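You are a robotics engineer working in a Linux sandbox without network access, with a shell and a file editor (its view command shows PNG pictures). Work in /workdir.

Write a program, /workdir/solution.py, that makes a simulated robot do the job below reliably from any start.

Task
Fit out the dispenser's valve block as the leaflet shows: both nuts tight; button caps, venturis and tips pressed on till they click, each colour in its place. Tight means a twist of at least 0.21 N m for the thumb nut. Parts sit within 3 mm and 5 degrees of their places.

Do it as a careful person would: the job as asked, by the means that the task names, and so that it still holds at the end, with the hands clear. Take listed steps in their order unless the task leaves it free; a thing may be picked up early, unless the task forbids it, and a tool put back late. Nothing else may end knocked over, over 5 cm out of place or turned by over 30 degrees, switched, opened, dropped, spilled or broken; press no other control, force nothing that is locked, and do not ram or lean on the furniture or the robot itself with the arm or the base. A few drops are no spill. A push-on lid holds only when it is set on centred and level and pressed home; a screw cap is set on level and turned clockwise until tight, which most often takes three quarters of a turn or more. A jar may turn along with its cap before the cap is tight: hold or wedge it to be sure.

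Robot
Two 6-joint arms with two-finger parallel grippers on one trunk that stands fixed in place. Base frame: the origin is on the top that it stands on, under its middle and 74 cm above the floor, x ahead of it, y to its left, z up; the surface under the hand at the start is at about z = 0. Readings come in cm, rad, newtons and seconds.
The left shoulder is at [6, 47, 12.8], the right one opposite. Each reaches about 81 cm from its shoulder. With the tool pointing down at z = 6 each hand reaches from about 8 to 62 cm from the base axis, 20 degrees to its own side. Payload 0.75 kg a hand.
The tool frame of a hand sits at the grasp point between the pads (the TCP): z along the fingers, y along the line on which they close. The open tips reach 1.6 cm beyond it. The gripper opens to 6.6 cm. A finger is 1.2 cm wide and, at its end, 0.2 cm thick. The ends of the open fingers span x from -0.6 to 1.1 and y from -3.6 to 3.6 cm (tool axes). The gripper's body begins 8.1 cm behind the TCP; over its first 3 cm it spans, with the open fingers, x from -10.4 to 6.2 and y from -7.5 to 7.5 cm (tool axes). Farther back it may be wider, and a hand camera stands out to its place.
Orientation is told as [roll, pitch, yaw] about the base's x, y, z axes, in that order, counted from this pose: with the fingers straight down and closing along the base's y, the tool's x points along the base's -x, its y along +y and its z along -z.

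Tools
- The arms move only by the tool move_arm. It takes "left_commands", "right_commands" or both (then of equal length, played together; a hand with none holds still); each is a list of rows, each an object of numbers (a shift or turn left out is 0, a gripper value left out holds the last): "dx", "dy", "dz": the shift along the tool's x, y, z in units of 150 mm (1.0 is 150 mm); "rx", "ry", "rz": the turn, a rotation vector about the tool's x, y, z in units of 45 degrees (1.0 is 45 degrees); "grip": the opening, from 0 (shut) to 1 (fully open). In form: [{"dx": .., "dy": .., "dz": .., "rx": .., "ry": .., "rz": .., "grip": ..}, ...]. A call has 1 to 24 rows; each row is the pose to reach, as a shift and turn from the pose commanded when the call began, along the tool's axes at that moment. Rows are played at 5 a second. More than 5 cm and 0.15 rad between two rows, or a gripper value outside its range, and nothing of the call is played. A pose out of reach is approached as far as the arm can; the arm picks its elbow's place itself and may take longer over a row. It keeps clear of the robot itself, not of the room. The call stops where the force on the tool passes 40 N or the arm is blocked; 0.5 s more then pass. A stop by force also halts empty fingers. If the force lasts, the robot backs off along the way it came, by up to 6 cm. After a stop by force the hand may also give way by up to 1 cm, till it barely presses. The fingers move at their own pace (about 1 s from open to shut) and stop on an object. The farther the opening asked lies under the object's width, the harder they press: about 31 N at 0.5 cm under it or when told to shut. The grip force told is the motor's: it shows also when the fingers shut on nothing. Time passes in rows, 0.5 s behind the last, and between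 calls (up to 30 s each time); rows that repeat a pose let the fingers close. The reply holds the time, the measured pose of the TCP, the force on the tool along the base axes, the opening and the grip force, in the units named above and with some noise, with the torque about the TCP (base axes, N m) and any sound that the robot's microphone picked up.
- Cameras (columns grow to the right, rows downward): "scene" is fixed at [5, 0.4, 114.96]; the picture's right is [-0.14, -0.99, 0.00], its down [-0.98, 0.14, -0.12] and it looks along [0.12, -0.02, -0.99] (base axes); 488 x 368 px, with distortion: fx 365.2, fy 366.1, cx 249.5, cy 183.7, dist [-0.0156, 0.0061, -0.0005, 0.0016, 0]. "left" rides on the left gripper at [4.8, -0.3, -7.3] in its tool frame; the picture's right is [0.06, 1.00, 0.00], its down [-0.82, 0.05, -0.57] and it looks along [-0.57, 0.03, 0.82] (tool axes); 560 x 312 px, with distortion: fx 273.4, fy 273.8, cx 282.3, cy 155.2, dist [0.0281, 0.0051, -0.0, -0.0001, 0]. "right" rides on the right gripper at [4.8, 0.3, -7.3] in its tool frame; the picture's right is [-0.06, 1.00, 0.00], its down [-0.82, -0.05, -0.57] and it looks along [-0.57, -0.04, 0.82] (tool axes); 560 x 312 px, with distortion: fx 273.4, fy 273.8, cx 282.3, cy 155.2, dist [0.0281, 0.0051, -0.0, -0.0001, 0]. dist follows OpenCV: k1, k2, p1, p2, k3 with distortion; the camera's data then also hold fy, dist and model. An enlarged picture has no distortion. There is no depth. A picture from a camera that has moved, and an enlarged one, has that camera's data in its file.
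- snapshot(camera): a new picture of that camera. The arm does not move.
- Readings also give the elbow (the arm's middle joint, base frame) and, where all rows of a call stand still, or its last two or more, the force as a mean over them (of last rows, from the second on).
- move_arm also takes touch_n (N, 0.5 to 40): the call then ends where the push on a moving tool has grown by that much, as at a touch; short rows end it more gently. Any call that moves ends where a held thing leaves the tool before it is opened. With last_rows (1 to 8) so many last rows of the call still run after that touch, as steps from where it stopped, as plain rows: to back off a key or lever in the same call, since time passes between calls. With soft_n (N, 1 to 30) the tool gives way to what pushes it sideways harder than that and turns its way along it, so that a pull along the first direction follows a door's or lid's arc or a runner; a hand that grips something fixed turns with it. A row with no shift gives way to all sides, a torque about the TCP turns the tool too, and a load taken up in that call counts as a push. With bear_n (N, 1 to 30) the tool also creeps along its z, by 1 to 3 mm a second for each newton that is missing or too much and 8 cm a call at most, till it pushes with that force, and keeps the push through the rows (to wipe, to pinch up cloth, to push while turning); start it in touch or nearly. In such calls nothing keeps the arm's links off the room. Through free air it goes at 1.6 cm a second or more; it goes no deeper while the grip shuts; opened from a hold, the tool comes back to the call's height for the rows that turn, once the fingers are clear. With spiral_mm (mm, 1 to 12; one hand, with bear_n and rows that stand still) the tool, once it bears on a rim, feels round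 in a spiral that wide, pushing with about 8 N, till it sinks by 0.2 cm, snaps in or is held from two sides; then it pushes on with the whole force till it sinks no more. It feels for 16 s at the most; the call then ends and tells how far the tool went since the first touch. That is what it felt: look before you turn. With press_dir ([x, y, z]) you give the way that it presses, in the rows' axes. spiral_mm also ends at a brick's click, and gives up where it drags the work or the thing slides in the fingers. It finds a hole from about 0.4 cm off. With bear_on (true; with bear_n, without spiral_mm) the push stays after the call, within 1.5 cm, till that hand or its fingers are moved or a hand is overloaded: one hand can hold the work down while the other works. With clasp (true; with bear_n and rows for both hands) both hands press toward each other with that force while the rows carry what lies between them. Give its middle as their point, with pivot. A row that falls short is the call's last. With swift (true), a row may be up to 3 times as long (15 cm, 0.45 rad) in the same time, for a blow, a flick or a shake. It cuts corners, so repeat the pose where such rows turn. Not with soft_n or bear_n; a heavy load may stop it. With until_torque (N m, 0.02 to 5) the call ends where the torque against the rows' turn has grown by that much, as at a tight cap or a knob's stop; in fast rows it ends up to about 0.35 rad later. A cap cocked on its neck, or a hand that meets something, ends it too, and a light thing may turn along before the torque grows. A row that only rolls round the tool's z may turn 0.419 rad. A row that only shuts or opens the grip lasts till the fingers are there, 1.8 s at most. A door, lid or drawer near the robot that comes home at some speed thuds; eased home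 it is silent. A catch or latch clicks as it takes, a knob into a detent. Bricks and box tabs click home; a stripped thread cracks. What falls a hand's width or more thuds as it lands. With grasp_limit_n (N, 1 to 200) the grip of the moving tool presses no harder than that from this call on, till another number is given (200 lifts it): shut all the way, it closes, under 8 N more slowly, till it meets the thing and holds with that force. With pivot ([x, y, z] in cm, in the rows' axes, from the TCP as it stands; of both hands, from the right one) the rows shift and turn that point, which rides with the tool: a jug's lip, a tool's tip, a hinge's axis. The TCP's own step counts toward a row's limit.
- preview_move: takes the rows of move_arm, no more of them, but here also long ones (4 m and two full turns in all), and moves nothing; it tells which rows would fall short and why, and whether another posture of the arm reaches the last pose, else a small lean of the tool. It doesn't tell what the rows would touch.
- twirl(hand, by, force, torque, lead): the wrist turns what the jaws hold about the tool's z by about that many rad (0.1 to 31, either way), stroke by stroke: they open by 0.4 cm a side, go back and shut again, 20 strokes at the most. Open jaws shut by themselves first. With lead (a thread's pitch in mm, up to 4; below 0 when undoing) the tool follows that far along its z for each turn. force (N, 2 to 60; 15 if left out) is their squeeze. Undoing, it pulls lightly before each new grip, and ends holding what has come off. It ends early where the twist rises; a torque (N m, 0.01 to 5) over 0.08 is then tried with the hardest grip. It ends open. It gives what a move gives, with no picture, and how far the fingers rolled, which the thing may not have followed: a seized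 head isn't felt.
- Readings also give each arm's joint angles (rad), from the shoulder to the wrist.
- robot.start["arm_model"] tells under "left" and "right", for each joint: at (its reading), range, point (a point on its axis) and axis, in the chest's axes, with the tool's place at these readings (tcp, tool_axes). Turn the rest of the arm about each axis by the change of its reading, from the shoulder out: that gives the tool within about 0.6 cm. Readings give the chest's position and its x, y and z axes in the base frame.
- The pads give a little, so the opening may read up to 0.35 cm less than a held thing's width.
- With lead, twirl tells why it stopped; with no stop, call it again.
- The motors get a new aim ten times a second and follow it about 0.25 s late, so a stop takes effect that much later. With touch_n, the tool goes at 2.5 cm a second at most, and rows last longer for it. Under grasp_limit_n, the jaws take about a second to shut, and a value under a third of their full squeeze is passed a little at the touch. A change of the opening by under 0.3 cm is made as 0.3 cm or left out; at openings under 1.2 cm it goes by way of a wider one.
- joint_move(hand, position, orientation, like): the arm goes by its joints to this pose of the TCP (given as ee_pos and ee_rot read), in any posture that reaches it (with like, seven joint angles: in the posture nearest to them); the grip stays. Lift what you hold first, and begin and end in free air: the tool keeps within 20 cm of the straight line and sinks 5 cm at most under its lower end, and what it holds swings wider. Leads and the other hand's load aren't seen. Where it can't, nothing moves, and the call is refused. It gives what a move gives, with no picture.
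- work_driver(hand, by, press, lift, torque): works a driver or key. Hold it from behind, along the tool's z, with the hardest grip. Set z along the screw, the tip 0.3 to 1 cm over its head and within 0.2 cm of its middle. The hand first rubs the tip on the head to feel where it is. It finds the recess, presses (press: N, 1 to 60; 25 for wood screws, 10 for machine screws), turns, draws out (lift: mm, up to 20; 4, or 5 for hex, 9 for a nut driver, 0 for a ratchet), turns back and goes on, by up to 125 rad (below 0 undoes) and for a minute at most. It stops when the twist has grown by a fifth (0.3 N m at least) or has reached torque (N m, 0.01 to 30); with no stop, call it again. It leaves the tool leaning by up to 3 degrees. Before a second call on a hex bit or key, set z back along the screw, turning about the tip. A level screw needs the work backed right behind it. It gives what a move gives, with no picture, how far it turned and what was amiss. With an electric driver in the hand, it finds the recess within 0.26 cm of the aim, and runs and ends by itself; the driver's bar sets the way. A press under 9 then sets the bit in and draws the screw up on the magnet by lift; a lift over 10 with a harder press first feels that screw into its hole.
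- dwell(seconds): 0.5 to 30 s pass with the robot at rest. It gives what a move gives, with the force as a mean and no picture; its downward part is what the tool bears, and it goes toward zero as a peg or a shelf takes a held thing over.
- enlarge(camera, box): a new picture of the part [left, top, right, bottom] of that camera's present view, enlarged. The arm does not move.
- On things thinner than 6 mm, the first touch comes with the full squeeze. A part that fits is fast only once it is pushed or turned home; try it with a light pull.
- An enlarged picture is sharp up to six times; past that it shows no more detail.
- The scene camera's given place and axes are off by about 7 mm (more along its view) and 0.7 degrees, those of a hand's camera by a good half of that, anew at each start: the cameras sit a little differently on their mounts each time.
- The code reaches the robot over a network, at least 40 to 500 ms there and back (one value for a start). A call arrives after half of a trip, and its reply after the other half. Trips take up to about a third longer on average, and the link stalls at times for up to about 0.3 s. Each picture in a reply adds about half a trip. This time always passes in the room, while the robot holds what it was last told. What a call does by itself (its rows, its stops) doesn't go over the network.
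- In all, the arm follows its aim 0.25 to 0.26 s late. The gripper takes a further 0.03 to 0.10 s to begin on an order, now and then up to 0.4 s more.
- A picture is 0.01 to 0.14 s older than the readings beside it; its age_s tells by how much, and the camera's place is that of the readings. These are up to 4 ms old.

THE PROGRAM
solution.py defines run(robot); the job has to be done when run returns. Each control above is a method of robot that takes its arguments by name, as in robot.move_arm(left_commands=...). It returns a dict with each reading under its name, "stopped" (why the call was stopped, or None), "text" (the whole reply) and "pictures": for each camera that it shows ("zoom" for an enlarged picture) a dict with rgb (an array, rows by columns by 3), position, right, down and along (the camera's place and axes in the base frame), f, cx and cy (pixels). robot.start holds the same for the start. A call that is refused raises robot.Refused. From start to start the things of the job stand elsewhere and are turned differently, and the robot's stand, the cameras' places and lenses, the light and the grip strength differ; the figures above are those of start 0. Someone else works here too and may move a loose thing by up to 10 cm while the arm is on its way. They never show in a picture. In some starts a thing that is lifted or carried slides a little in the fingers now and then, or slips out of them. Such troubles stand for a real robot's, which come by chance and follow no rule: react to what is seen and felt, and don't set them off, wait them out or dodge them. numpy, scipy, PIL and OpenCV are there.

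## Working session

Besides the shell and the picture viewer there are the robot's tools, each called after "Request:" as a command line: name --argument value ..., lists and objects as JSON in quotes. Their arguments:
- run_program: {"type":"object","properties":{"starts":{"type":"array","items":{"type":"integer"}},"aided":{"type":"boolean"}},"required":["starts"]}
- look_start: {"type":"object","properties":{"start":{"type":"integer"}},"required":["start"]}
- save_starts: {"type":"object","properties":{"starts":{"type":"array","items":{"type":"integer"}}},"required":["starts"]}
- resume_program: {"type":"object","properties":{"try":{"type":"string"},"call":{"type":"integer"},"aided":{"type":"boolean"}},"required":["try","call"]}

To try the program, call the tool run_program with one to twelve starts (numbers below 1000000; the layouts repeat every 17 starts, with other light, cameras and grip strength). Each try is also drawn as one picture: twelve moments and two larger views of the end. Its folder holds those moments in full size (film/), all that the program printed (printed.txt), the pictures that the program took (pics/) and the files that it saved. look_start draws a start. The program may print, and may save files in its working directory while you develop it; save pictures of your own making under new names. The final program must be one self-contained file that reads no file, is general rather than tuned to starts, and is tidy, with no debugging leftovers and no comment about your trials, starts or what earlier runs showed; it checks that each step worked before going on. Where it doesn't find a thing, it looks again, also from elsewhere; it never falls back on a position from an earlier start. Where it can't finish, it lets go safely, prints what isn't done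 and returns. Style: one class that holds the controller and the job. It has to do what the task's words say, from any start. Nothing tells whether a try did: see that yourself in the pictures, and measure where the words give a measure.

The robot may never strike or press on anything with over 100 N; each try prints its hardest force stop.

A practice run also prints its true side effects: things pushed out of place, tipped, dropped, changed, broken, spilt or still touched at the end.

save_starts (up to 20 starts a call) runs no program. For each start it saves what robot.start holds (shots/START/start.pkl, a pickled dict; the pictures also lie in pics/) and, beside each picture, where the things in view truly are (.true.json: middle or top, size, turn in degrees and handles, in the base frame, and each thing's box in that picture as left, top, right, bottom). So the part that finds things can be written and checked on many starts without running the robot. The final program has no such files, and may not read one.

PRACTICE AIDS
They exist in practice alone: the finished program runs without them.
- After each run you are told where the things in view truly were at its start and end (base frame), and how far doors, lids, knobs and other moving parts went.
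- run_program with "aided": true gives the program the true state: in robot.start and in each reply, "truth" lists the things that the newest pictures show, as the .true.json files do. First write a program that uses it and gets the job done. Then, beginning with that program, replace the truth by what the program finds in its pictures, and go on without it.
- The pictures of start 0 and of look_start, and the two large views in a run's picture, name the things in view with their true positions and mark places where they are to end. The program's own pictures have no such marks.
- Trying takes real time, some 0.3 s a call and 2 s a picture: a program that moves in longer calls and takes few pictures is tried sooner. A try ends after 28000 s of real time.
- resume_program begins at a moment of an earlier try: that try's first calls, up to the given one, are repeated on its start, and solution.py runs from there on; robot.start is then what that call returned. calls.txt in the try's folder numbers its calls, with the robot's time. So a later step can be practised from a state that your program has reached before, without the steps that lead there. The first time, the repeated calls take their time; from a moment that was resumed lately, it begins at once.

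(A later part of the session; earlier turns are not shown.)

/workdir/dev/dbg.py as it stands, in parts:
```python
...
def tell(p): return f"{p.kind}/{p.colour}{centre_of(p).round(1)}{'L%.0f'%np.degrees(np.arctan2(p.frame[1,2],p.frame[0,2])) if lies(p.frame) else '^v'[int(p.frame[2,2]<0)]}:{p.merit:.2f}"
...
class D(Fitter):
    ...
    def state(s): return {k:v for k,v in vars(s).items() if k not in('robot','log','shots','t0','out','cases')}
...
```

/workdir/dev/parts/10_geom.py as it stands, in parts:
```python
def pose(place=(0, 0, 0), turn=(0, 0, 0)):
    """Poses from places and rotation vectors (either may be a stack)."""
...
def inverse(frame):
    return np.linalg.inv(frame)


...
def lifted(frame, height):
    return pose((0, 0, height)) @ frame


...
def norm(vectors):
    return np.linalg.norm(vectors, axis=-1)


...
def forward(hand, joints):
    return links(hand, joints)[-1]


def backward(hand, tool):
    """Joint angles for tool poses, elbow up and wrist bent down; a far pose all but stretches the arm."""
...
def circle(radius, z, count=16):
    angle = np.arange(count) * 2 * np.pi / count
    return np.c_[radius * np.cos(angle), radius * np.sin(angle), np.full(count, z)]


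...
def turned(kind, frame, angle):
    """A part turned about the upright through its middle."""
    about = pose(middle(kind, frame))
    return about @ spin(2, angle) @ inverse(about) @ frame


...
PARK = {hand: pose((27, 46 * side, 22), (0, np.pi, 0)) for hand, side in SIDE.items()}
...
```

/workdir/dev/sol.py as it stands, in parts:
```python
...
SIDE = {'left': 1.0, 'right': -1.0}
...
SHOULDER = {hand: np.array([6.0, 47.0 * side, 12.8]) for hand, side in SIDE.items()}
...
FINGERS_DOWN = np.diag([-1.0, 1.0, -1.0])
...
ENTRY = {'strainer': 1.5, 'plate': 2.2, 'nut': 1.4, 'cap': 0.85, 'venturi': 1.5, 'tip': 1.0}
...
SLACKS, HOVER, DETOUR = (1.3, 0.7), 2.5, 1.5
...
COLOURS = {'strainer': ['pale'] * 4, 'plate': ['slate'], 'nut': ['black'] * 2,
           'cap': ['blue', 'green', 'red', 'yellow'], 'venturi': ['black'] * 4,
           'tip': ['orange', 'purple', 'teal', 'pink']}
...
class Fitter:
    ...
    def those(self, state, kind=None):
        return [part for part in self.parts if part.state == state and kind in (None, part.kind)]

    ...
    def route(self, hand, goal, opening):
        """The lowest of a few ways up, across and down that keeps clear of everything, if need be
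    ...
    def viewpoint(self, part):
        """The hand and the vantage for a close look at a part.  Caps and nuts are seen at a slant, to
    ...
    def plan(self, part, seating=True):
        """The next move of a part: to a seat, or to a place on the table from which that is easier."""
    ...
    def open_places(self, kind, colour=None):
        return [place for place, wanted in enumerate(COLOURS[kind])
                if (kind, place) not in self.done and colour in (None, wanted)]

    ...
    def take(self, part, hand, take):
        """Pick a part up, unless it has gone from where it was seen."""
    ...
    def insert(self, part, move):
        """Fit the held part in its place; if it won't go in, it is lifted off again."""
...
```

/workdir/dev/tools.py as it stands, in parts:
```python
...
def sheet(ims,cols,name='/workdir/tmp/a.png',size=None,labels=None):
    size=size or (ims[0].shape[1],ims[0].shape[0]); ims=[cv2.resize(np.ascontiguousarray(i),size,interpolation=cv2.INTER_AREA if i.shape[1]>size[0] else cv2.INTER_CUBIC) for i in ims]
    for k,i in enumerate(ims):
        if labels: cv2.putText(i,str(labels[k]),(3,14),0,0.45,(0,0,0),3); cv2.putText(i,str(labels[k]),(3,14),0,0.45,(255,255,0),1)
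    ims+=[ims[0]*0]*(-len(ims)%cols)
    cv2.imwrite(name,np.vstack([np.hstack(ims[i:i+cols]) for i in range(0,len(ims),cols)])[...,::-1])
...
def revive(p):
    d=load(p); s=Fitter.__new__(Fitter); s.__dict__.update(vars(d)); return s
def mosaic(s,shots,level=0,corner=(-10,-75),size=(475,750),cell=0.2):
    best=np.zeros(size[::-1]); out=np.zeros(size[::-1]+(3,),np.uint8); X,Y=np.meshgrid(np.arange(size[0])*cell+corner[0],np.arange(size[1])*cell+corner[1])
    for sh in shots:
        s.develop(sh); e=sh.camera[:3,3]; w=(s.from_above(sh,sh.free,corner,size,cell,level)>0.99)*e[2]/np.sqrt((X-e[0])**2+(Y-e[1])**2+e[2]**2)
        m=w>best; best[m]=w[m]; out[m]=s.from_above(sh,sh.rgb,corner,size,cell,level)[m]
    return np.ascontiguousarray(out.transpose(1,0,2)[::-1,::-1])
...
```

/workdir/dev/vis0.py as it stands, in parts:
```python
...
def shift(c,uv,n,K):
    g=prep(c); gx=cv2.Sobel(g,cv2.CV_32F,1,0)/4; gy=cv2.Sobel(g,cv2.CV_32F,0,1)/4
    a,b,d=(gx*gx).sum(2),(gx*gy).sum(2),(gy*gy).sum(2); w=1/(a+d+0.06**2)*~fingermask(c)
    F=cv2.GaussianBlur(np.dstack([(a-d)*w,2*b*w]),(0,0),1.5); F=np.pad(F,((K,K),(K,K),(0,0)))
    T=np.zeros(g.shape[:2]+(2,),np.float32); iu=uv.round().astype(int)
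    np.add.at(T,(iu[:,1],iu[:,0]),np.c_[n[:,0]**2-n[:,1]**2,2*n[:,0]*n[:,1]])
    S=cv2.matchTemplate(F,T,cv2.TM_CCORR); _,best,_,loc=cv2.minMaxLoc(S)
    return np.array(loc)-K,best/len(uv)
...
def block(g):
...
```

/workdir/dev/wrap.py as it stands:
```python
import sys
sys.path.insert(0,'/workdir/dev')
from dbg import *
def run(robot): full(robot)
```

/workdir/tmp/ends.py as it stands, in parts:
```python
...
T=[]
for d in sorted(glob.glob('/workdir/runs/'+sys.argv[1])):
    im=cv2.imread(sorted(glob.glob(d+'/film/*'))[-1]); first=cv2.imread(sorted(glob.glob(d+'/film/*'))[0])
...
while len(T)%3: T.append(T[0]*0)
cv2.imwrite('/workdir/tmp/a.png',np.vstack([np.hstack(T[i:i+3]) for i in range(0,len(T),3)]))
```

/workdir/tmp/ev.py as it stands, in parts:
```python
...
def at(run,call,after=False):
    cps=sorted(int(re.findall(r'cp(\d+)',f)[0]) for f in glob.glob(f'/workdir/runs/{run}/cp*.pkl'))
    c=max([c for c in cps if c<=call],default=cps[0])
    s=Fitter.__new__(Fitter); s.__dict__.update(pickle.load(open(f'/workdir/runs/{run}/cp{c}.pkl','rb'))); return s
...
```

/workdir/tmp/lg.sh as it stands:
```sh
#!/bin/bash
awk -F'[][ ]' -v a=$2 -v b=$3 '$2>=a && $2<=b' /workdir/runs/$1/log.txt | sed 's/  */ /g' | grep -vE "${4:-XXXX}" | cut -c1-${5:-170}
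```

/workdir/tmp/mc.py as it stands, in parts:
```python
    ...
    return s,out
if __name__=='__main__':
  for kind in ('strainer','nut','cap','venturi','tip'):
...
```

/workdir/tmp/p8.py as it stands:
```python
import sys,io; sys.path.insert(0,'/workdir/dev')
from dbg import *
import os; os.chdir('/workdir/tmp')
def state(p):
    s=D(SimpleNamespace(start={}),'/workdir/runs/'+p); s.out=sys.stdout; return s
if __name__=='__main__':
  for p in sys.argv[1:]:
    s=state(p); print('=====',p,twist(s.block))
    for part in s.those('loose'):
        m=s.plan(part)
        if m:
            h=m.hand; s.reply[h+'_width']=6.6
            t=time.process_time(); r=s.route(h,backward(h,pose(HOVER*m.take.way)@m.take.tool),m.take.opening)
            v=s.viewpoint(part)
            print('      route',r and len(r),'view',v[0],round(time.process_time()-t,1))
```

```bash
cd /workdir && cat > tmp/shift.py <<'E'
"""python tmp/shift.py RUN x,y ... : plan the whole job offline with the scene moved so that the block stands at x,y"""
import sys,glob,re; sys.path.insert(0,'/workdir/tmp'); from p8 import *
def first(run): return run+'/cp%d.pkl'%min(int(re.findall(r'cp(\d+)',f)[0]) for f in glob.glob('/workdir/runs/'+run+'/cp*.pkl'))
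def put(s,h,T):
    R=forward(h,backward(h,T)-s.offset[h]); s.reply[h+'_ee_pos']=R[:3,3]; s.reply[h+'_ee_rot']=Rotation.from_matrix(R[:3,:3]@FINGERS_DOWN).as_euler('xyz')
def go(run,x,y):
    s=state(first(run)); s.out=io.StringIO(); d=pose((x-s.block[0,3],y-s.block[1,3],0)); bad=[]; n=0; worst=0
    s.block,s.rests,s.leaflet=d@s.block,d@s.rests,d@s.leaflet; s.boards=[d@b for b in s.boards]
    for p in s.parts: p.frame=d@p.frame
    for h in SIDE: put(s,h,PARK[h]); s.reply[h+'_width']=6.6
    for kind in COLOURS:
        for p in sorted(s.those('loose',kind),key=lambda p:-p.merit):
            if not s.open_places(kind,p.colour): continue
            if s.viewpoint(p)[0] is None: bad.append('noview '+tell(p))
            for _ in range(6):
                m=s.plan(p)
                if m is None: bad.append('NONE '+tell(p)); break
                h=m.hand; n+=1; worst=max(worst,m.cost); hover=pose(HOVER*m.take.way)@m.take.tool
                if not s.route(h,backward(h,hover),m.take.opening): bad.append('noroute-take '+tell(p))
                put(s,h,hover); s.reply[h+'_width']=m.take.span; p.state='held'; s.held[h]=p; p.in_hand=inverse(m.take.tool)@turned(kind,p.frame,m.take.turn)
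                if not s.route(h,backward(h,lifted(m.put,1 if m.place is None else ENTRY[kind]+0.6)),m.take.span): bad.append(f'noroute-put {m.place} '+tell(p))
                s.held[h]=None; put(s,h,PARK[h]); p.frame=m.goal; p.state='loose' if m.place is None else 'seated'
                if m.place is not None: s.done.add((kind,m.place)); break
                p.trail.append(m.goal)
    print(run,x,y,'done',len(s.done),'moves',n,'worst',round(worst,1),bad,flush=True)
if __name__=='__main__':
    for xy in sys.argv[2:]: go(sys.argv[1],*map(float,xy.split(',')))
E
(python tmp/shift.py 040_start71 20.8,3.5 20.8,-1.5 25.8,3.5 25.8,-6.5 30.8,8.5 30.8,-11.5 > tmp/s1.txt 2>&1 &  python tmp/shift.py 040_start73 20.8,3.5 20.8,-6.5 15.8,-1.5 35.8,-1.5 35.8,3.5 25.8,8.5 > tmp/s2.txt 2>&1; wait); cut -c1-600 tmp/s1.txt tmp/s2.txt
```

```text
040_start71 20.8 3.5 done 17 moves 27 worst 8.9 ['NONE venturi/black[ 5.8 38.   1.1]L-60:0.83', 'noview venturi/black[ 4.7 46.1  1.1]L30:0.78', 'NONE venturi/black[ 4.7 46.1  1.1]L30:0.78']
040_start71 20.8 -1.5 done 18 moves 29 worst 9.1 ['NONE venturi/black[ 4.7 41.1  1.1]L30:0.78']
040_start71 25.8 3.5 done 17 moves 28 worst 9.6 ['NONE venturi/black[10.8 38.   1.1]L-60:0.83', 'NONE venturi/black[ 9.7 46.1  1.1]L30:0.78']
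040_start71 25.8 -6.5 done 18 moves 28 worst 9.8 ['NONE venturi/black[ 9.7 36.1  1.1]L30:0.78']
040_start71 30.8 8.5 done 17 moves 26 worst 8.7 ['NONE venturi/black[15.8 43.   1.1]L-60:0.83', 'NONE venturi/black[14.7 51.1  1.1]L30:0.78']
040_start71 30.8 -11.5 done 19 moves 27 worst 9.9 []
040_start73 20.8 3.5 done 19 moves 34 worst 8.6 ['NONE venturi/black[13.5 49.5  1.1]L-45:0.86']
040_start73 20.8 -6.5 done 18 moves 30 worst 8.8 ['NONE venturi/black[13.5 39.5  1.1]L-45:0.86', 'NONE tip/purple[ 16.1 -45.9   0.8]L150:0.91']
040_start73 15.8 -1.5 done 18 moves 30 worst 8.9 ['NONE venturi/black[ 8.5 44.5  1.1]L-45:0.86', 'NONE tip/purple[ 11.1 -40.9   0.8]L150:0.91']
040_start73 35.8 -1.5 done 19 moves 29 worst 9.5 []
040_start73 35.8 3.5 done 19 moves 29 worst 9.6 []
040_start73 25.8 8.5 done 19 moves 37 worst 9.3 []
```

```bash
cd /workdir && cp dev/wrap.py solution.py && rm -rf runs/0[0-2]*/pics runs/03[3-7]*/pics; du -sh runs
```

```text
5.8G	runs
```

Request:
run_program --starts '[92,93,94,95,96,97,98,99,100,101,102,103]' --aided true

```text
start 92: the program ran to its end; ended at 1009 s after 551 calls; force stops 0; side effects: none; picture: runs/042_start92/film.png
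truly, at the start (base frame, cm): inlet strainer middle [20.7, 51.2, 1.4], turned 28.0 degrees; inlet strainer middle [55.0, 33.2, 1.4], turned -21.0 degrees; inlet strainer middle [12.7, 34.0, 1.4], turned 76.0 degrees; inlet strainer middle [27.8, 27.6, 1.4], turned 142.0 degrees; retaining plate middle [46.5, 1.7, 1.8], turned -82.0 degrees; venturi middle [22.1, 21.3, 1.2], turned -3.0 degrees; metering tip middle [36.6, -9.5, 0.7], turned 179.0 degrees; button cap middle [46.1, -19.7, 0.9], turned -76.0 degrees; venturi middle [46.1, 38.3, 1.2], turned -12.0 degrees; button cap middle [32.4, -45.5, 1.3], turned 171.0 degrees; venturi middle [12.6, 21.3, 1.2], turned 105.0 degrees; metering tip middle [52.2, -27.3, 0.8], turned 12.0 degrees; button cap middle [39.8, -33.5, 2.7], turned -112.0 degrees; venturi middle [52.1, 44.4, 1.2], turned -3.0 degrees; metering tip middle [50.6, -22.9, 0.7], turned -7.0 degrees; button cap middle [25.6, -40.6, 0.9], turned -98.0 degrees
truly, at the end (base frame, cm): inlet strainer middle [33.5, 0.2, 5.5], turned 44.0 degrees; inlet strainer middle [33.5, 13.4, 5.5], turned -111.0 degrees; inlet strainer middle [16.3, 39.4, 1.1], turned -177.0 degrees; inlet strainer middle [33.5, 6.8, 5.5], turned -173.0 degrees; retaining plate middle [46.5, 1.7, 1.8], turned -82.0 degrees; venturi middle [22.1, 21.3, 1.2], turned -3.0 degrees; metering tip middle [36.6, -9.5, 0.7], turned 179.0 degrees; button cap middle [46.1, -19.7, 0.9], turned -76.0 degrees; venturi middle [46.1, 38.3, 1.2], turned -12.0 degrees; metering tip middle [23.3, -28.0, 0.7], turned -147.0 degrees; button cap middle [32.4, -45.5, 1.3], turned 171.0 degrees; venturi middle [12.6, 21.3, 1.2], turned 105.0 degrees; metering tip middle [52.2, -27.3, 0.8], turned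 12.0 degrees; button cap middle [39.8, -33.5, 2.7], turned -112.0 degrees; venturi middle [52.1, 44.4, 1.2], turned -3.0 degrees; metering tip middle [50.6, -22.9, 0.7], turned -7.0 degrees
Not fitted: 1 x strainer, 1 x plate, 2 x nut, 4 x cap, 4 x venturi, 4 x tip

start 93: the program ran to its end; ended at 1742 s after 1037 calls; force stops 0; side effects: none; picture: runs/042_start93/film.png
truly, at the start (base frame, cm): inlet strainer middle [21.2, 44.0, 1.4], turned 48.0 degrees; inlet strainer middle [46.5, 33.0, 1.4], turned -30.0 degrees; inlet strainer middle [7.6, 11.0, 1.4], turned -123.0 degrees; inlet strainer middle [30.5, 10.4, 1.4], turned -151.0 degrees; retaining plate middle [32.2, -11.2, 1.8], turned -85.0 degrees; venturi middle [15.6, 31.6, 1.2], turned 101.0 degrees; metering tip middle [19.6, -29.3, 0.7], turned -75.0 degrees; button cap middle [30.8, -44.2, 2.7], turned -23.0 degrees; venturi middle [44.0, 43.3, 1.2], turned -154.0 degrees; metering tip middle [36.6, -35.9, 0.8], turned -107.0 degrees; button cap middle [40.2, -25.3, 0.9], turned 3.0 degrees; venturi middle [39.0, 16.6, 1.2], turned -99.0 degrees; metering tip middle [12.0, -23.9, 0.8], turned 65.0 degrees; button cap middle [23.6, -27.1, 0.9], turned -13.0 degrees; metering tip middle [38.4, -40.2, 0.8], turned -13.0 degrees; button cap middle [13.3, -36.3, 0.9], turned 157.0 degrees
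truly, at the end (base frame, cm): inlet strainer middle [23.5, -9.8, 5.5], turned -103.0 degrees; retaining plate middle [22.1, -6.5, 7.3], turned -90.0 degrees; venturi middle [17.2, -3.2, 6.9], turned 103.0 degrees; metering tip middle [13.8, 3.4, 5.6], turned -18.0 degrees; button cap middle [20.8, 3.4, 8.8], turned -46.0 degrees; venturi middle [17.2, -9.8, 6.9], turned 120.0 degrees; metering tip middle [13.9, -3.2, 5.7], turned -60.0 degrees; button cap middle [20.8, -3.2, 8.8], turned -147.0 degrees; venturi middle [17.2, 3.4, 6.9], turned 126.0 degrees; metering tip middle [13.9, -9.8, 5.7], turned -122.0 degrees; button cap middle [20.8, -9.8, 8.8], turned -132.0 degrees; venturi middle [17.2, -16.4, 6.9], turned -176.0 degrees; metering tip middle [13.9, -16.4, 5.6], turned -105.0 degrees; button cap middle [20.8, -16.4, 8.8], turned 112.0 degrees; thumb nut middle [22.1, -21.1, 8.4], turned -130.0 degrees; thumb nut middle [22.1, 8.1, 8.4], turned 5.0 degrees
The valve block is fitted out.

start 94: the program ran to its end; ended at 1854 s after 973 calls; force stops 0; side effects: none; picture: runs/042_start94/film.png
truly, at the start (base frame, cm): inlet strainer middle [37.7, 8.1, 1.4], turned 124.0 degrees; inlet strainer middle [41.2, 12.8, 1.4], turned 120.0 degrees; inlet strainer middle [36.4, 37.8, 1.4], turned 165.0 degrees; inlet strainer middle [48.4, 12.8, 1.4], turned -5.0 degrees; retaining plate middle [45.2, -7.2, 1.8], turned -89.0 degrees; venturi middle [22.6, 39.5, 1.2], turned -149.0 degrees; metering tip middle [26.1, -40.8, 0.7], turned -82.0 degrees; button cap middle [21.9, -28.5, 0.9], turned -135.0 degrees; venturi middle [22.4, 15.6, 1.2], turned -39.0 degrees; metering tip middle [48.1, -35.5, 0.7], turned -56.0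 degrees; button cap middle [47.9, -49.5, 0.9], turned -157.0 degrees; metering tip middle [21.8, -37.0, 0.7], turned -60.0 degrees; button cap middle [31.4, -44.7, 2.7], turned 111.0 degrees; metering tip middle [37.6, -11.4, 0.8], turned 88.0 degrees; button cap middle [50.4, -43.2, 0.9], turned 15.0 degrees; thumb nut middle [38.2, -5.5, 0.8], turned -112.0 degrees
truly, at the end (base frame, cm): retaining plate middle [32.1, -6.5, 7.3], turned -90.0 degrees; venturi middle [27.2, -3.2, 6.9], turned 135.0 degrees; metering tip middle [23.9, 3.4, 5.6], turned -11.0 degrees; button cap middle [30.8, 3.4, 8.8], turned -149.0 degrees; venturi middle [27.2, 3.4, 6.9], turned 12.0 degrees; metering tip middle [23.9, -3.2, 5.6], turned -5.0 degrees; button cap middle [30.8, -3.2, 8.8], turned 174.0 degrees; venturi middle [27.2, -16.4, 6.9], turned 177.0 degrees; metering tip middle [23.9, -9.8, 5.6], turned -63.0 degrees; button cap middle [30.8, -9.8, 8.8], turned 157.0 degrees; venturi middle [27.2, -9.8, 6.9], turned 164.0 degrees; metering tip middle [23.9, -16.4, 5.6], turned -67.0 degrees; button cap middle [30.8, -16.4, 8.8], turned 30.0 degrees; thumb nut middle [32.1, 8.1, 8.4], turned 174.0 degrees; thumb nut middle [32.1, -21.1, 8.4], turned -97.0 degrees; tip board middle [37.1, -38.2, 0.9], turned -91.0 degrees
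The valve block is fitted out.

start 95: the program ran to its end; ended at 1728 s after 984 calls; force stops 0; side effects: none; picture: runs/042_start95/film.png
truly, at the start (base frame, cm): inlet strainer middle [57.6, 24.2, 1.4], turned -158.0 degrees; inlet strainer middle [24.5, 27.1, 1.4], turned -113.0 degrees; inlet strainer middle [63.6, 16.6, 1.4], turned -41.0 degrees; inlet strainer middle [15.2, 12.8, 1.4], turned 160.0 degrees; retaining plate middle [44.3, -6.3, 1.8], turned -85.0 degrees; venturi middle [27.3, 44.1, 1.2], turned -17.0 degrees; metering tip middle [35.0, -24.1, 0.8], turned -86.0 degrees; button cap middle [49.5, -39.0, 0.9], turned 14.0 degrees; venturi middle [18.9, 35.5, 1.2], turned 140.0 degrees; metering tip middle [48.8, -26.9, 0.7], turned -34.0 degrees; button cap middle [50.3, -47.1, 0.9], turned -125.0 degrees; venturi middle [51.4, 18.5, 1.2], turned 120.0 degrees; metering tip middle [49.9, -30.6, 0.8], turned -21.0 degrees; button cap middle [22.5, -25.3, 0.9], turned -63.0 degrees; venturi middle [57.1, 30.3, 1.2], turned 106.0 degrees; metering tip middle [26.5, -28.2, 0.7], turned -143.0 degrees
truly, at the end (base frame, cm): inlet strainer middle [33.5, 3.4, 5.5], turned -127.0 degrees; inlet strainer middle [33.5, -9.8, 5.5], turned -127.0 degrees; inlet strainer middle [33.5, -3.2, 5.5], turned -115.0 degrees; retaining plate middle [32.1, -6.6, 7.3], turned -90.0 degrees; venturi middle [27.2, -16.4, 6.9], turned 161.0 degrees; metering tip middle [23.9, 3.4, 5.6], turned 82.0 degrees; button cap middle [30.8, 3.4, 8.8], turned 75.0 degrees; venturi middle [27.2, -9.8, 6.9], turned 125.0 degrees; metering tip middle [23.9, -3.2, 5.6], turned -74.0 degrees; button cap middle [30.8, -3.2, 8.8], turned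 -64.0 degrees; venturi middle [27.2, 3.4, 6.9], turned -18.0 degrees; metering tip middle [23.9, -9.8, 5.6], turned -80.0 degrees; button cap middle [30.8, -9.8, 8.8], turned -167.0 degrees; venturi middle [27.2, -3.2, 6.9], turned 101.0 degrees; metering tip middle [23.9, -16.4, 5.6], turned 6.0 degrees; button cap middle [30.8, -16.4, 8.8], turned 36.0 degrees
The valve block is fitted out.

start 96: the program ran to its end; ended at 1688 s after 981 calls; force stops 0; side effects: none; picture: runs/042_start96/film.png
truly, at the start (base frame, cm): inlet strainer middle [49.2, 15.5, 1.4], turned 60.0 degrees; inlet strainer middle [50.7, 30.5, 1.4], turned 55.0 degrees; inlet strainer middle [51.0, 10.1, 1.4], turned 93.0 degrees; inlet strainer middle [37.4, 12.3, 1.4], turned -37.0 degrees; retaining plate middle [43.2, -9.4, 1.8], turned -89.0 degrees; venturi middle [18.4, 17.4, 1.2], turned 171.0 degrees; metering tip middle [36.6, -18.3, 0.7], turned 174.0 degrees; button cap middle [25.7, -47.6, 0.9], turned 28.0 degrees; venturi middle [20.9, 25.1, 1.2], turned 4.0 degrees; metering tip middle [25.5, -41.7, 0.7], turned 174.0 degrees; button cap middle [41.6, -50.8, 1.3], turned 177.0 degrees; venturi middle [28.9, 14.2, 1.2], turned 163.0 degrees; metering tip middle [26.4, -38.1, 0.8], turned -78.0 degrees; button cap middle [50.3, -7.3, 0.9], turned -98.0 degrees; venturi middle [44.1, 10.8, 1.2], turned 2.0 degrees; metering tip middle [46.9, -44.3, 0.7], turned 15.0 degrees
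truly, at the end (base frame, cm): inlet strainer middle [33.5, -3.2, 5.5], turned 119.0 degrees; inlet strainer middle [33.5, -16.4, 5.5], turned 18.0 degrees; inlet strainer middle [33.5, -9.8, 5.5], turned 22.0 degrees; retaining plate middle [32.2, -6.6, 7.3], turned -90.0 degrees; venturi middle [27.2, -3.2, 6.9], turned 75.0 degrees; metering tip middle [23.9, 3.4, 5.6], turned -28.0 degrees; button cap middle [30.8, 3.4, 8.8], turned 27.0 degrees; venturi middle [27.2, 3.4, 6.9], turned 34.0 degrees; metering tip middle [23.9, -3.2, 5.6], turned 18.0 degrees; button cap middle [30.8, -3.2, 8.8], turned 64.0 degrees; venturi middle [27.2, -9.8, 6.9], turned -25.0 degrees; metering tip middle [23.9, -9.8, 5.7], turned -79.0 degrees; button cap middle [30.8, -9.8, 8.8], turned -123.0 degrees; venturi middle [27.2, -16.4, 6.9], turned 8.0 degrees; metering tip middle [23.9, -16.4, 5.7], turned -42.0 degrees; button cap middle [30.8, -16.4, 8.8], turned -36.0 degrees
The valve block is fitted out.

start 97: the program ran to its end; ended at 1867 s after 1020 calls; force stops 0; side effects: none; picture: runs/042_start97/film.png
truly, at the start (base frame, cm): inlet strainer middle [14.6, 20.2, 1.4], turned 18.0 degrees; inlet strainer middle [12.9, 12.4, 1.4], turned -65.0 degrees; inlet strainer middle [45.1, 40.1, 1.4], turned -128.0 degrees; inlet strainer middle [56.9, 30.3, 1.4], turned 39.0 degrees; retaining plate middle [44.5, -6.5, 1.8], turned -90.0 degrees; venturi middle [30.2, 43.3, 1.2], turned -178.0 degrees; metering tip middle [33.1, -26.3, 0.8], turned 14.0 degrees; button cap middle [49.2, -48.4, 0.9], turned -114.0 degrees; venturi middle [56.1, 20.0, 1.2], turned -18.0 degrees; metering tip middle [52.3, -34.7, 0.8], turned -150.0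 degrees; button cap middle [35.7, -36.5, 2.7], turned -70.0 degrees; venturi middle [23.5, 34.1, 1.2], turned 163.0 degrees; metering tip middle [48.4, -35.9, 0.7], turned -34.0 degrees; button cap middle [41.1, -42.3, 2.7], turned 65.0 degrees; venturi middle [17.6, 30.5, 1.2], turned -93.0 degrees; metering tip middle [21.4, -46.0, 0.7], turned -71.0 degrees
truly, at the end (base frame, cm): inlet strainer middle [33.5, -9.8, 5.5], turned 171.0 degrees; inlet strainer middle [33.5, -16.4, 5.5], turned -65.0 degrees; retaining plate middle [32.1, -6.6, 7.3], turned -90.0 degrees; venturi middle [27.2, 3.4, 6.9], turned 45.0 degrees; metering tip middle [23.9, 3.4, 5.6], turned 72.0 degrees; button cap middle [30.8, 3.4, 8.8], turned -69.0 degrees; venturi middle [27.2, -9.8, 6.9], turned -76.0 degrees; metering tip middle [23.9, -3.2, 5.6], turned 1.0 degrees; button cap middle [30.8, -3.2, 8.8], turned -100.0 degrees; venturi middle [27.2, -3.2, 6.9], turned 15.0 degrees; metering tip middle [23.9, -9.8, 5.6], turned -18.0 degrees; button cap middle [30.8, -9.8, 8.8], turned 19.0 degrees; venturi middle [27.2, -16.4, 6.9], turned 26.0 degrees; metering tip middle [23.9, -16.4, 5.6], turned -26.0 degrees; button cap middle [30.8, -16.4, 8.8], turned 162.0 degrees; thumb nut middle [32.1, 8.1, 8.4], turned -39.0 degrees
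The valve block is fitted out.

start 98: the program ran to its end; ended at 1740 s after 934 calls; force stops 0; side effects: none; picture: runs/042_start98/film.png
truly, at the start (base frame, cm): inlet strainer middle [15.0, 25.4, 1.4], turned -45.0 degrees; inlet strainer middle [17.9, 6.2, 1.4], turned 57.0 degrees; inlet strainer middle [21.6, 13.4, 1.4], turned -177.0 degrees; inlet strainer middle [11.8, 34.5, 1.4], turned -115.0 degrees; retaining plate middle [43.0, -8.3, 1.8], turned -89.0 degrees; venturi middle [17.2, 16.5, 1.2], turned 81.0 degrees; metering tip middle [23.8, -51.2, 0.7], turned -45.0 degrees; button cap middle [21.7, -26.9, 0.9], turned 123.0 degrees; venturi middle [54.6, 22.7, 1.1], turned 84.0 degrees; button cap middle [28.5, -30.0, 2.7], turned -85.0 degrees; venturi middle [49.0, 12.4, 1.2], turned -27.0 degrees; metering tip middle [23.0, -47.5, 0.7], turned -169.0 degrees; button cap middle [32.7, -42.3, 2.7], turned -79.0 degrees; venturi middle [24.7, 24.6, 1.2], turned -55.0 degrees; metering tip middle [20.5, -21.7, 0.8], turned -120.0 degrees; button cap middle [41.0, -52.7, 0.9], turned -143.0 degrees
truly, at the end (base frame, cm): retaining plate middle [32.1, -6.5, 7.3], turned -90.0 degrees; venturi middle [27.2, -9.8, 6.9], turned -117.0 degrees; metering tip middle [23.9, 3.4, 5.6], turned -106.0 degrees; button cap middle [30.8, 3.4, 8.8], turned 108.0 degrees; venturi middle [27.2, 3.4, 6.9], turned 12.0 degrees; metering tip middle [23.9, -3.2, 5.6], turned -108.0 degrees; button cap middle [30.8, -3.2, 8.8], turned -90.0 degrees; venturi middle [27.2, -16.4, 6.9], turned -145.0 degrees; metering tip middle [23.9, -9.8, 5.6], turned -33.0 degrees; button cap middle [30.8, -9.8, 8.8], turned -109.0 degrees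; venturi middle [27.2, -3.2, 6.9], turned 147.0 degrees; metering tip middle [23.9, -16.4, 5.7], turned -64.0 degrees; button cap middle [30.8, -16.4, 8.8], turned -128.0 degrees; thumb nut middle [32.1, 8.1, 8.4], turned -86.0 degrees; thumb nut middle [32.1, -21.1, 8.4], turned -9.0 degrees; tip board middle [35.3, -37.2, 0.9], turned -93.0 degrees
The valve block is fitted out.

start 99: the program ran to its end; ended at 1904 s after 1090 calls; force stops 0; side effects: none; picture: runs/042_start99/film.png
truly, at the start (base frame, cm): inlet strainer middle [33.9, 41.4, 1.4], turned 115.0 degrees; inlet strainer middle [55.2, 22.7, 1.4], turned 156.0 degrees; inlet strainer middle [40.5, 13.3, 1.4], turned -131.0 degrees; inlet strainer middle [47.7, 36.7, 1.4], turned -41.0 degrees; retaining plate middle [42.7, -8.8, 1.8], turned -90.0 degrees; venturi middle [18.4, 19.5, 1.2], turned 26.0 degrees; metering tip middle [51.6, -32.1, 0.7], turned -30.0 degrees; button cap middle [34.1, -40.7, 2.7], turned 4.0 degrees; venturi middle [52.5, 28.5, 1.2], turned -56.0 degrees; metering tip middle [22.6, -27.5, 0.7], turned -103.0 degrees; button cap middle [39.4, -52.2, 0.9], turned -149.0 degrees; venturi middle [16.4, 37.5, 1.2], turned 111.0 degrees; metering tip middle [35.7, -51.7, 0.8], turned 25.0 degrees; button cap middle [49.5, -37.8, 0.9], turned 126.0 degrees; venturi middle [47.7, 21.1, 1.2], turned -101.0 degrees; metering tip middle [23.2, -39.4, 0.7], turned -68.0 degrees
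truly, at the end (base frame, cm): inlet strainer middle [33.5, -9.8, 5.5], turned 52.0 degrees; inlet strainer middle [33.5, 3.4, 5.5], turned 81.0 degrees; inlet strainer middle [33.5, -16.4, 5.5], turned 171.0 degrees; retaining plate middle [32.2, -6.6, 7.3], turned -90.0 degrees; venturi middle [27.2, -3.2, 6.9], turned 57.0 degrees; metering tip middle [23.9, 3.4, 5.6], turned 27.0 degrees; button cap middle [30.8, 3.4, 8.8], turned 101.0 degrees; venturi middle [27.2, -9.8, 6.9], turned 170.0 degrees; metering tip middle [23.9, -3.2, 5.6], turned 62.0 degrees; button cap middle [30.8, -3.2, 8.8], turned -105.0 degrees; venturi middle [27.2, -16.4, 6.9], turned 38.0 degrees; metering tip middle [23.9, -9.8, 5.6], turned -24.0 degrees; button cap middle [30.8, -9.8, 8.8], turned 172.0 degrees; venturi middle [27.2, 3.4, 6.9], turned 52.0 degrees; metering tip middle [23.9, -16.4, 5.6], turned -48.0 degrees; button cap middle [30.8, -16.4, 8.8], turned 26.0 degrees
The valve block is fitted out.

start 100: the program ran to its end; ended at 1993 s after 1049 calls; force stops 0; side effects: none; picture: runs/042_start100/film.png
truly, at the start (base frame, cm): inlet strainer middle [46.2, 31.0, 1.4], turned -72.0 degrees; inlet strainer middle [41.5, 48.6, 1.4], turned -16.0 degrees; inlet strainer middle [16.0, 36.3, 1.4], turned -163.0 degrees; inlet strainer middle [29.9, 47.7, 1.4], turned -11.0 degrees; retaining plate middle [43.3, -0.3, 1.8], turned -83.0 degrees; venturi middle [36.1, 42.4, 1.2], turned -174.0 degrees; metering tip middle [42.5, -49.3, 0.7], turned 3.0 degrees; button cap middle [25.6, -21.0, 0.9], turned -112.0 degrees; venturi middle [15.1, 24.4, 1.2], turned 31.0 degrees; metering tip middle [26.2, -31.8, 0.7], turned -125.0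 degrees; button cap middle [37.3, -10.5, 0.9], turned 95.0 degrees; venturi middle [19.9, 16.9, 1.2], turned 83.0 degrees; metering tip middle [48.0, -22.4, 0.7], turned -137.0 degrees; button cap middle [40.0, -32.8, 2.7], turned -87.0 degrees; venturi middle [51.4, 33.4, 1.2], turned -82.0 degrees; metering tip middle [50.2, -28.7, 0.8], turned 51.0 degrees
truly, at the end (base frame, cm): inlet strainer middle [33.5, -4.8, 5.5], turned -50.0 degrees; inlet strainer middle [33.5, 1.8, 5.5], turned 20.0 degrees; retaining plate middle [32.1, -1.4, 7.3], turned -90.0 degrees; venturi middle [27.2, 1.8, 6.9], turned 60.0 degrees; metering tip middle [23.9, 8.4, 5.6], turned 70.0 degrees; button cap middle [30.8, 8.4, 8.8], turned -84.0 degrees; venturi middle [27.2, -4.8, 6.9], turned -26.0 degrees; metering tip middle [23.9, 1.8, 5.6], turned -6.0 degrees; button cap middle [30.8, 1.8, 8.8], turned 160.0 degrees; venturi middle [27.2, 8.4, 6.9], turned -19.0 degrees; metering tip middle [23.9, -4.8, 5.6], turned -5.0 degrees; button cap middle [30.8, -4.8, 8.8], turned -131.0 degrees; venturi middle [27.2, -11.4, 6.9], turned 119.0 degrees; metering tip middle [23.9, -11.4, 5.6], turned -30.0 degrees; button cap middle [30.8, -11.4, 8.8], turned -112.0 degrees; thumb nut middle [32.1, 13.1, 8.4], turned 5.0 degrees
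The valve block is fitted out.

start 101: the program ran to its end; ended at 1946 s after 1038 calls; force stops 0; side effects: none; picture: runs/042_start101/film.png
truly, at the start (base frame, cm): inlet strainer middle [35.9, 23.1, 1.4], turned 10.0 degrees; inlet strainer middle [51.6, 37.0, 1.4], turned -27.0 degrees; inlet strainer middle [19.2, 42.1, 1.4], turned -32.0 degrees; inlet strainer middle [22.5, 24.4, 1.4], turned -108.0 degrees; retaining plate middle [44.5, 3.5, 1.8], turned -90.0 degrees; venturi middle [53.1, 46.3, 1.2], turned 106.0 degrees; metering tip middle [36.1, -41.3, 0.8], turned 112.0 degrees; button cap middle [45.6, -39.8, 0.9], turned 105.0 degrees; venturi middle [13.9, 25.0, 1.2], turned 96.0 degrees; metering tip middle [38.5, -11.1, 0.8], turned -34.0 degrees; button cap middle [22.7, -26.8, 0.9], turned -69.0 degrees; venturi middle [30.3, 50.1, 1.2], turned 119.0 degrees; metering tip middle [51.1, -31.2, 0.8], turned -22.0 degrees; button cap middle [24.3, -35.6, 0.9], turned -152.0 degrees; venturi middle [49.1, 28.8, 1.2], turned -123.0 degrees; metering tip middle [39.8, -15.9, 0.8], turned -5.0 degrees
truly, at the end (base frame, cm): inlet strainer middle [33.5, -6.4, 5.5], turned 99.0 degrees; retaining plate middle [32.1, 3.6, 7.3], turned -90.0 degrees; venturi middle [27.2, -6.4, 6.9], turned 82.0 degrees; metering tip middle [23.9, 13.4, 5.6], turned 152.0 degrees; button cap middle [30.8, 13.4, 8.8], turned 45.0 degrees; venturi middle [27.2, 0.2, 6.9], turned -19.0 degrees; metering tip middle [23.9, 6.8, 5.6], turned 49.0 degrees; button cap middle [30.8, 6.8, 8.8], turned -53.0 degrees; venturi middle [27.2, 6.8, 6.9], turned -29.0 degrees; metering tip middle [23.9, 0.2, 5.6], turned -94.0 degrees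; button cap middle [30.8, 0.2, 8.8], turned -107.0 degrees; venturi middle [27.2, 13.4, 6.9], turned 144.0 degrees; metering tip middle [23.9, -6.4, 5.6], turned 8.0 degrees; button cap middle [30.8, -6.4, 8.8], turned -42.0 degrees; thumb nut middle [32.1, -11.1, 8.4], turned 155.0 degrees; thumb nut middle [32.1, 18.1, 8.4], turned -176.0 degrees
The valve block is fitted out.

start 102: the program ran to its end; ended at 1738 s after 1020 calls; force stops 0; side effects: none; picture: runs/042_start102/film.png
truly, at the start (base frame, cm): inlet strainer middle [12.5, 28.2, 1.4], turned -7.0 degrees; inlet strainer middle [45.1, 23.9, 1.4], turned -120.0 degrees; inlet strainer middle [18.3, 11.8, 1.4], turned -115.0 degrees; inlet strainer middle [23.0, 33.2, 1.4], turned 42.0 degrees; retaining plate middle [45.8, -5.1, 1.8], turned -91.0 degrees; venturi middle [38.1, 40.4, 1.2], turned 161.0 degrees; button cap middle [29.2, -43.4, 2.7], turned 95.0 degrees; venturi middle [35.3, 13.9, 1.2], turned 70.0 degrees; metering tip middle [39.7, -25.1, 0.8], turned -40.0 degrees; button cap middle [33.6, -27.2, 1.3], turned 36.0 degrees; venturi middle [52.6, 19.2, 1.2], turned -79.0 degrees; metering tip middle [23.8, -27.8, 0.8], turned -49.0 degrees; button cap middle [29.2, -52.3, 0.9], turned 156.0 degrees; venturi middle [60.8, 25.3, 1.2], turned 63.0 degrees; button cap middle [53.0, -36.2, 0.9], turned 149.0 degrees; thumb nut middle [37.3, -14.7, 0.8], turned 74.0 degrees
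truly, at the end (base frame, cm): retaining plate middle [32.2, -6.5, 7.3], turned -90.0 degrees; venturi middle [27.2, -9.8, 6.9], turned 105.0 degrees; metering tip middle [23.9, 3.4, 5.6], turned 121.0 degrees; button cap middle [30.8, 3.4, 8.8], turned 80.0 degrees; venturi middle [27.2, -16.4, 6.9], turned 23.0 degrees; metering tip middle [23.9, -3.2, 5.6], turned 16.0 degrees; button cap middle [30.8, -3.2, 8.8], turned 23.0 degrees; venturi middle [27.2, 3.4, 6.9], turned 161.0 degrees; metering tip middle [23.9, -9.8, 5.6], turned -17.0 degrees; button cap middle [30.8, -9.8, 8.8], turned 111.0 degrees; venturi middle [27.2, -3.2, 6.9], turned -16.0 degrees; metering tip middle [23.9, -16.4, 5.6], turned 153.0 degrees; button cap middle [30.8, -16.4, 8.8], turned -136.0 degrees; thumb nut middle [32.1, 8.1, 8.4], turned -40.0 degrees; thumb nut middle [32.1, -21.1, 8.4], turned 95.0 degrees; tip board middle [36.5, -39.1, 0.9], turned -90.0 degrees
The valve block is fitted out.

start 103: the program ran to its end; ended at 2047 s after 1006 calls; force stops 0; side effects: none; picture: runs/042_start103/film.png
truly, at the start (base frame, cm): inlet strainer middle [35.1, 23.9, 1.4], turned -174.0 degrees; inlet strainer middle [22.8, 34.9, 1.4], turned 24.0 degrees; inlet strainer middle [45.1, 45.8, 1.4], turned 54.0 degrees; retaining plate middle [43.3, 3.9, 1.8], turned -85.0 degrees; venturi middle [24.7, 27.6, 1.2], turned -47.0 degrees; button cap middle [47.4, -38.3, 0.9], turned -60.0 degrees; venturi middle [21.2, 48.5, 1.2], turned 100.0 degrees; metering tip middle [52.3, -25.2, 0.8], turned 11.0 degrees; button cap middle [43.6, -26.9, 2.7], turned -105.0 degrees; venturi middle [49.5, 50.8, 1.2], turned 84.0 degrees; metering tip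 middle [35.4, -46.5, 0.8], turned -96.0 degrees; button cap middle [28.1, -41.5, 0.9], turned -107.0 degrees; venturi middle [48.4, 28.9, 1.2], turned -41.0 degrees; metering tip middle [32.2, -45.3, 0.7], turned 13.0 degrees; button cap middle [43.3, -16.8, 0.9], turned 113.0 degrees; thumb nut middle [50.6, -12.8, 0.8], turned -105.0 degrees
truly, at the end (base frame, cm): inlet strainer middle [33.5, 13.4, 5.5], turned -114.0 degrees; inlet strainer middle [33.5, -6.4, 5.5], turned 21.0 degrees; retaining plate middle [32.1, 3.6, 7.3], turned -90.0 degrees; venturi middle [27.2, 13.4, 6.9], turned -176.0 degrees; metering tip middle [23.9, 13.4, 5.6], turned -24.0 degrees; button cap middle [30.8, 13.4, 8.8], turned -180.0 degrees; venturi middle [27.2, 6.8, 6.9], turned -23.0 degrees; metering tip middle [23.9, 6.8, 5.6], turned -103.0 degrees; button cap middle [30.8, 6.8, 8.8], turned -165.0 degrees; venturi middle [27.2, -6.4, 6.9], turned 75.0 degrees; metering tip middle [23.9, 0.2, 5.6], turned -4.0 degrees; button cap middle [30.8, 0.2, 8.8], turned -91.0 degrees; venturi middle [27.2, 0.2, 6.9], turned 123.0 degrees; button cap middle [30.8, -6.4, 8.8], turned -172.0 degrees; thumb nut middle [32.1, 18.1, 8.4], turned -10.0 degrees; thumb nut middle [32.1, -11.1, 8.4], turned 108.0 degrees
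The valve block is fitted out.
```

```bash
cd /workdir && python dev/brief.py '042_start92' | cut -c1-200 | head -60; bash tmp/lg.sh 042_start92 165 300 'nudge|push| block' 190 | head -60
```

```text
== 042_start92
208 strainer/pale TEXT move_arm stopped in row 9 (left hand): the held thing left the tool; the commanded pose is now the measured one heard: thud / stopped in row 9 (left hand): the held 
208 strainer/pale NOTE travel failed left [33.78 -5.65 9.21] [16.58 20.58 15.91]
208 strainer/pale LOOK FOR strainer/pale[12.2 34.1 1.4]^:0.82 [16.58 20.58 15.91] 4
208  SURVEY () {'place': array([16.58, 20.58, 15.91]), 'radius': 15}
216 strainer/pale LOOK end True
219  PLAN strainer/pale[15.8 39.4 1.1]L117:0.75 NONE 1.9s
219  SURVEY (32, 0.1) {}
279  PLAN strainer/pale[15.8 39.4 1.1]L117:0.75 NONE 1.6s
279 strainer/pale SEARCH BLOCK strainer
297 strainer/pale SEARCH found [] 26s
297  PLAN strainer/pale[15.8 39.4 1.1]L117:0.75 NONE 1.8s
297  SURVEY (24, 0.4) {}
406  PLAN strainer/pale[15.8 39.4 1.1]L117:0.75 NONE 1.7s
406 strainer/pale SEARCH BLOCK strainer
423 strainer/pale SEARCH found [] 28s
423  PLAN strainer/pale[15.8 39.4 1.1]L117:0.75 NONE 1.9s
423  SURVEY (19, 0.15) {}
550  PLAN strainer/pale[15.8 39.4 1.1]L117:0.75 NONE 1.9s
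550 strainer/pale STEP END strainer False
551  END real 910 [ done 3 {'take': 4, 'put': 0, 'exam': 5, 'stir': 1}
[167 298] let go [-0.1, -1.0, 7.4] [33.08 6.9 4.15] [ 0.15 0.07 57. ]
[169 298] on seat 0.91 164 0.1
[169 298] EXAMINE strainer/pale[20.2 51.1 1.4]^:0.88
[172 304] revise - [] + []
[172 304] identify True strainer/pale[20.2 51.2 1.4]^:0.88 [-0.07 0.11 0. ] [0.97, 0.3]
[172 304] PLAN strainer/pale[20.2 51.2 1.4]^:0.88 left 1.4 15 open 3.6 way 0 turn 0 put 15 [33.14 0.34 4.02] [0. 0. 1.] 2 0.1s
[179 313] take held [0.97] [0.02 0.01 0. ] w 2.18 32.9 [0.2, 0.1, -2.4]
[183 319] in hand [0.89] [ 0.01 -0.01 0.01] [-0.14 0.44 -0.04] w 2.18
[190 327] in hand [0.93] [-0.01 0. -0. ] [-0.16 -0.34 -0.04] w 2.18
[193 332] enter True 0.09
[196 336] let go [1.1, -3.1, 4.5] [33.14 0.33 4.16] [ 0.03 -0.2 57. ]
[198 336] on seat 0.92 156 0.1
[198 336] EXAMINE strainer/pale[12.2 34.1 1.4]^:0.82
[201 341] revise - [] + []
[201 341] identify True strainer/pale[12.2 34.1 1.4]^:0.82 [ 0.04 -0.01 0. ] [0.96, 0.4]
[201 341] PLAN strainer/pale[12.2 34.1 1.4]^:0.82 left 2.0 30 open 3.6 way 0 turn 0 put 30 [33.17 -6.26 4.02] [0. 0. 1.] 3 0.1s
[207 348] take held [0.97] [-0. 0. 0.] w 2.15 32.7 [0.6, 0.6, -1.8]
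[208 351] TEXT move_arm stopped in row 9 (left hand): the held thing left the tool; the commanded pose is now the measured one heard: thud / stopped in row 9 (left hand): the held thing left
[208 351] NOTE travel failed left [33.78 -5.65 9.21] [16.58 20.58 15.91]
[208 351] LOOK FOR strainer/pale[12.2 34.1 1.4]^:0.82 [16.58 20.58 15.91] 4
[208 351] SURVEY () {'place': array([16.58, 20.58, 15.91]), 'radius': 15}
[216 361] revise - [] + ['strainer/pale[15.8 39.3 1.4]^:0.72']
[216 361] surveyed 2 True 16
[216 361] LOOK end True
[216 361] EXAMINE strainer/pale[15.8 39.3 1.4]^:0.72
[219 365] revise - [] + []
[219 365] identify True strainer/pale[15.8 39.4 1.1]L117:0.72 [ 0.01 0.17 -0.2 ] [0.82, 0.5, 0.4]
[219 365] PLAN strainer/pale[15.8 39.4 1.1]L117:0.75 NONE 1.9s
[219 365] SURVEY (32, 0.1) {}
[279 475] revise - [] + []
[279 475] surveyed 2 True 16
[279 475] PLAN strainer/pale[15.8 39.4 1.1]L117:0.75 NONE 1.6s
[279 475] SEARCH BLOCK strainer
[297 525] SEARCH found [] 26s
[297 525] PLAN strainer/pale[15.8 39.4 1.1]L117:0.75 NONE 1.8s
[297 525] SURVEY (24, 0.4) {}
```

```bash
cd /workdir && python dev/tools.py 042_start92 209 219 && cat tmp/p9.py && ls runs/042_start92/cp*
```

```text
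import sys; sys.path.insert(0,'/workdir/tmp')
from p8 import *
s=state(sys.argv[1])
for p in s.parts: p.trail=[]
for p in s.those('loose',sys.argv[2]): s.plan(p)
runs/042_start92/cp112.pkl
runs/042_start92/cp139.pkl
runs/042_start92/cp169.pkl
runs/042_start92/cp198.pkl
runs/042_start92/cp216.pkl
runs/042_start92/cp279.pkl
runs/042_start92/cp406.pkl
```

View /workdir/tmp/a.png

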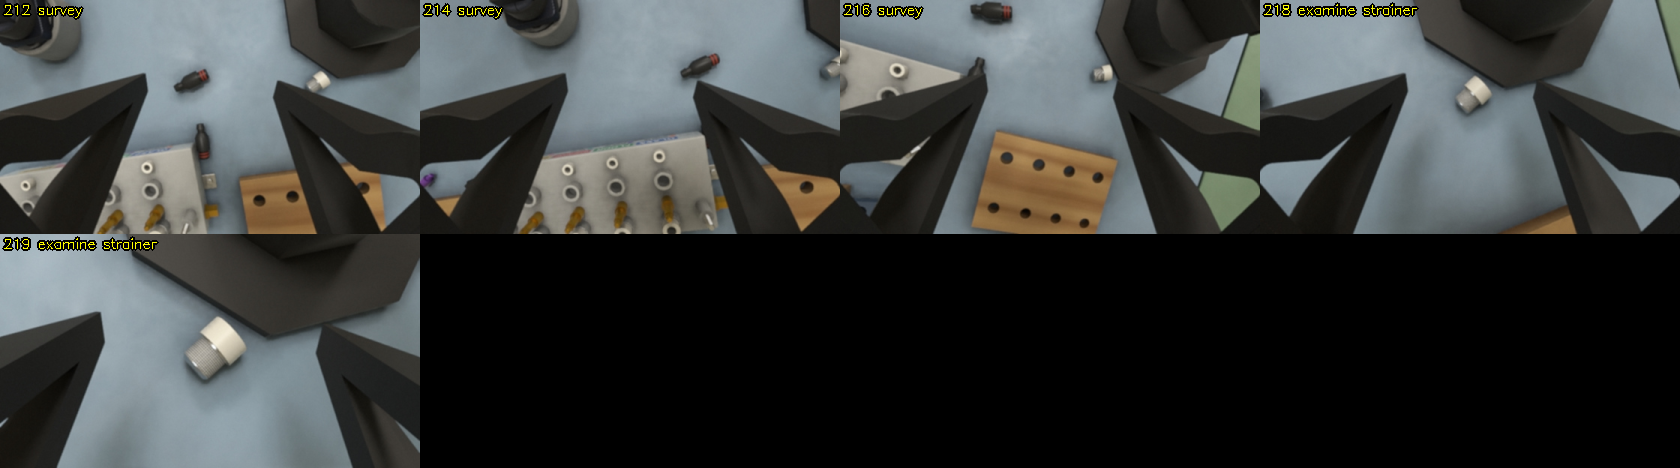

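```bash
cd /workdir && cat > tmp/oct.py <<'E'
import sys; sys.path.insert(0,'/workdir/dev')
from tools import *
ims=[]
for run,hand in (('042_start92','left'),('042_start93','left'),('042_start93','right'),('042_start94','right')):
    s=revive(run+'/D.pkl'); c=SHOULDER[hand][:2]
    S=[sh for sh in s.shots if sh.tag.startswith(('survey','examine')) and norm(sh.camera[:2,3]-c)<28 and sh.f<400]
    m=mosaic(s,S,0.0,c-20,(400,400),0.1)
    cv2.circle(m,(200,200),117,(0,255,0),1); cv2.circle(m,(200,200),70,(0,255,0),1)
    for k in range(8):
        a=np.pi/8+k*np.pi/4; cv2.circle(m,(int(200-117*np.sin(a)),int(200-117*np.cos(a))),2,(255,0,0),-1)
    ims.append(m)
sheet(ims,4)
E
python tmp/oct.py
```

```text
(no output)
```

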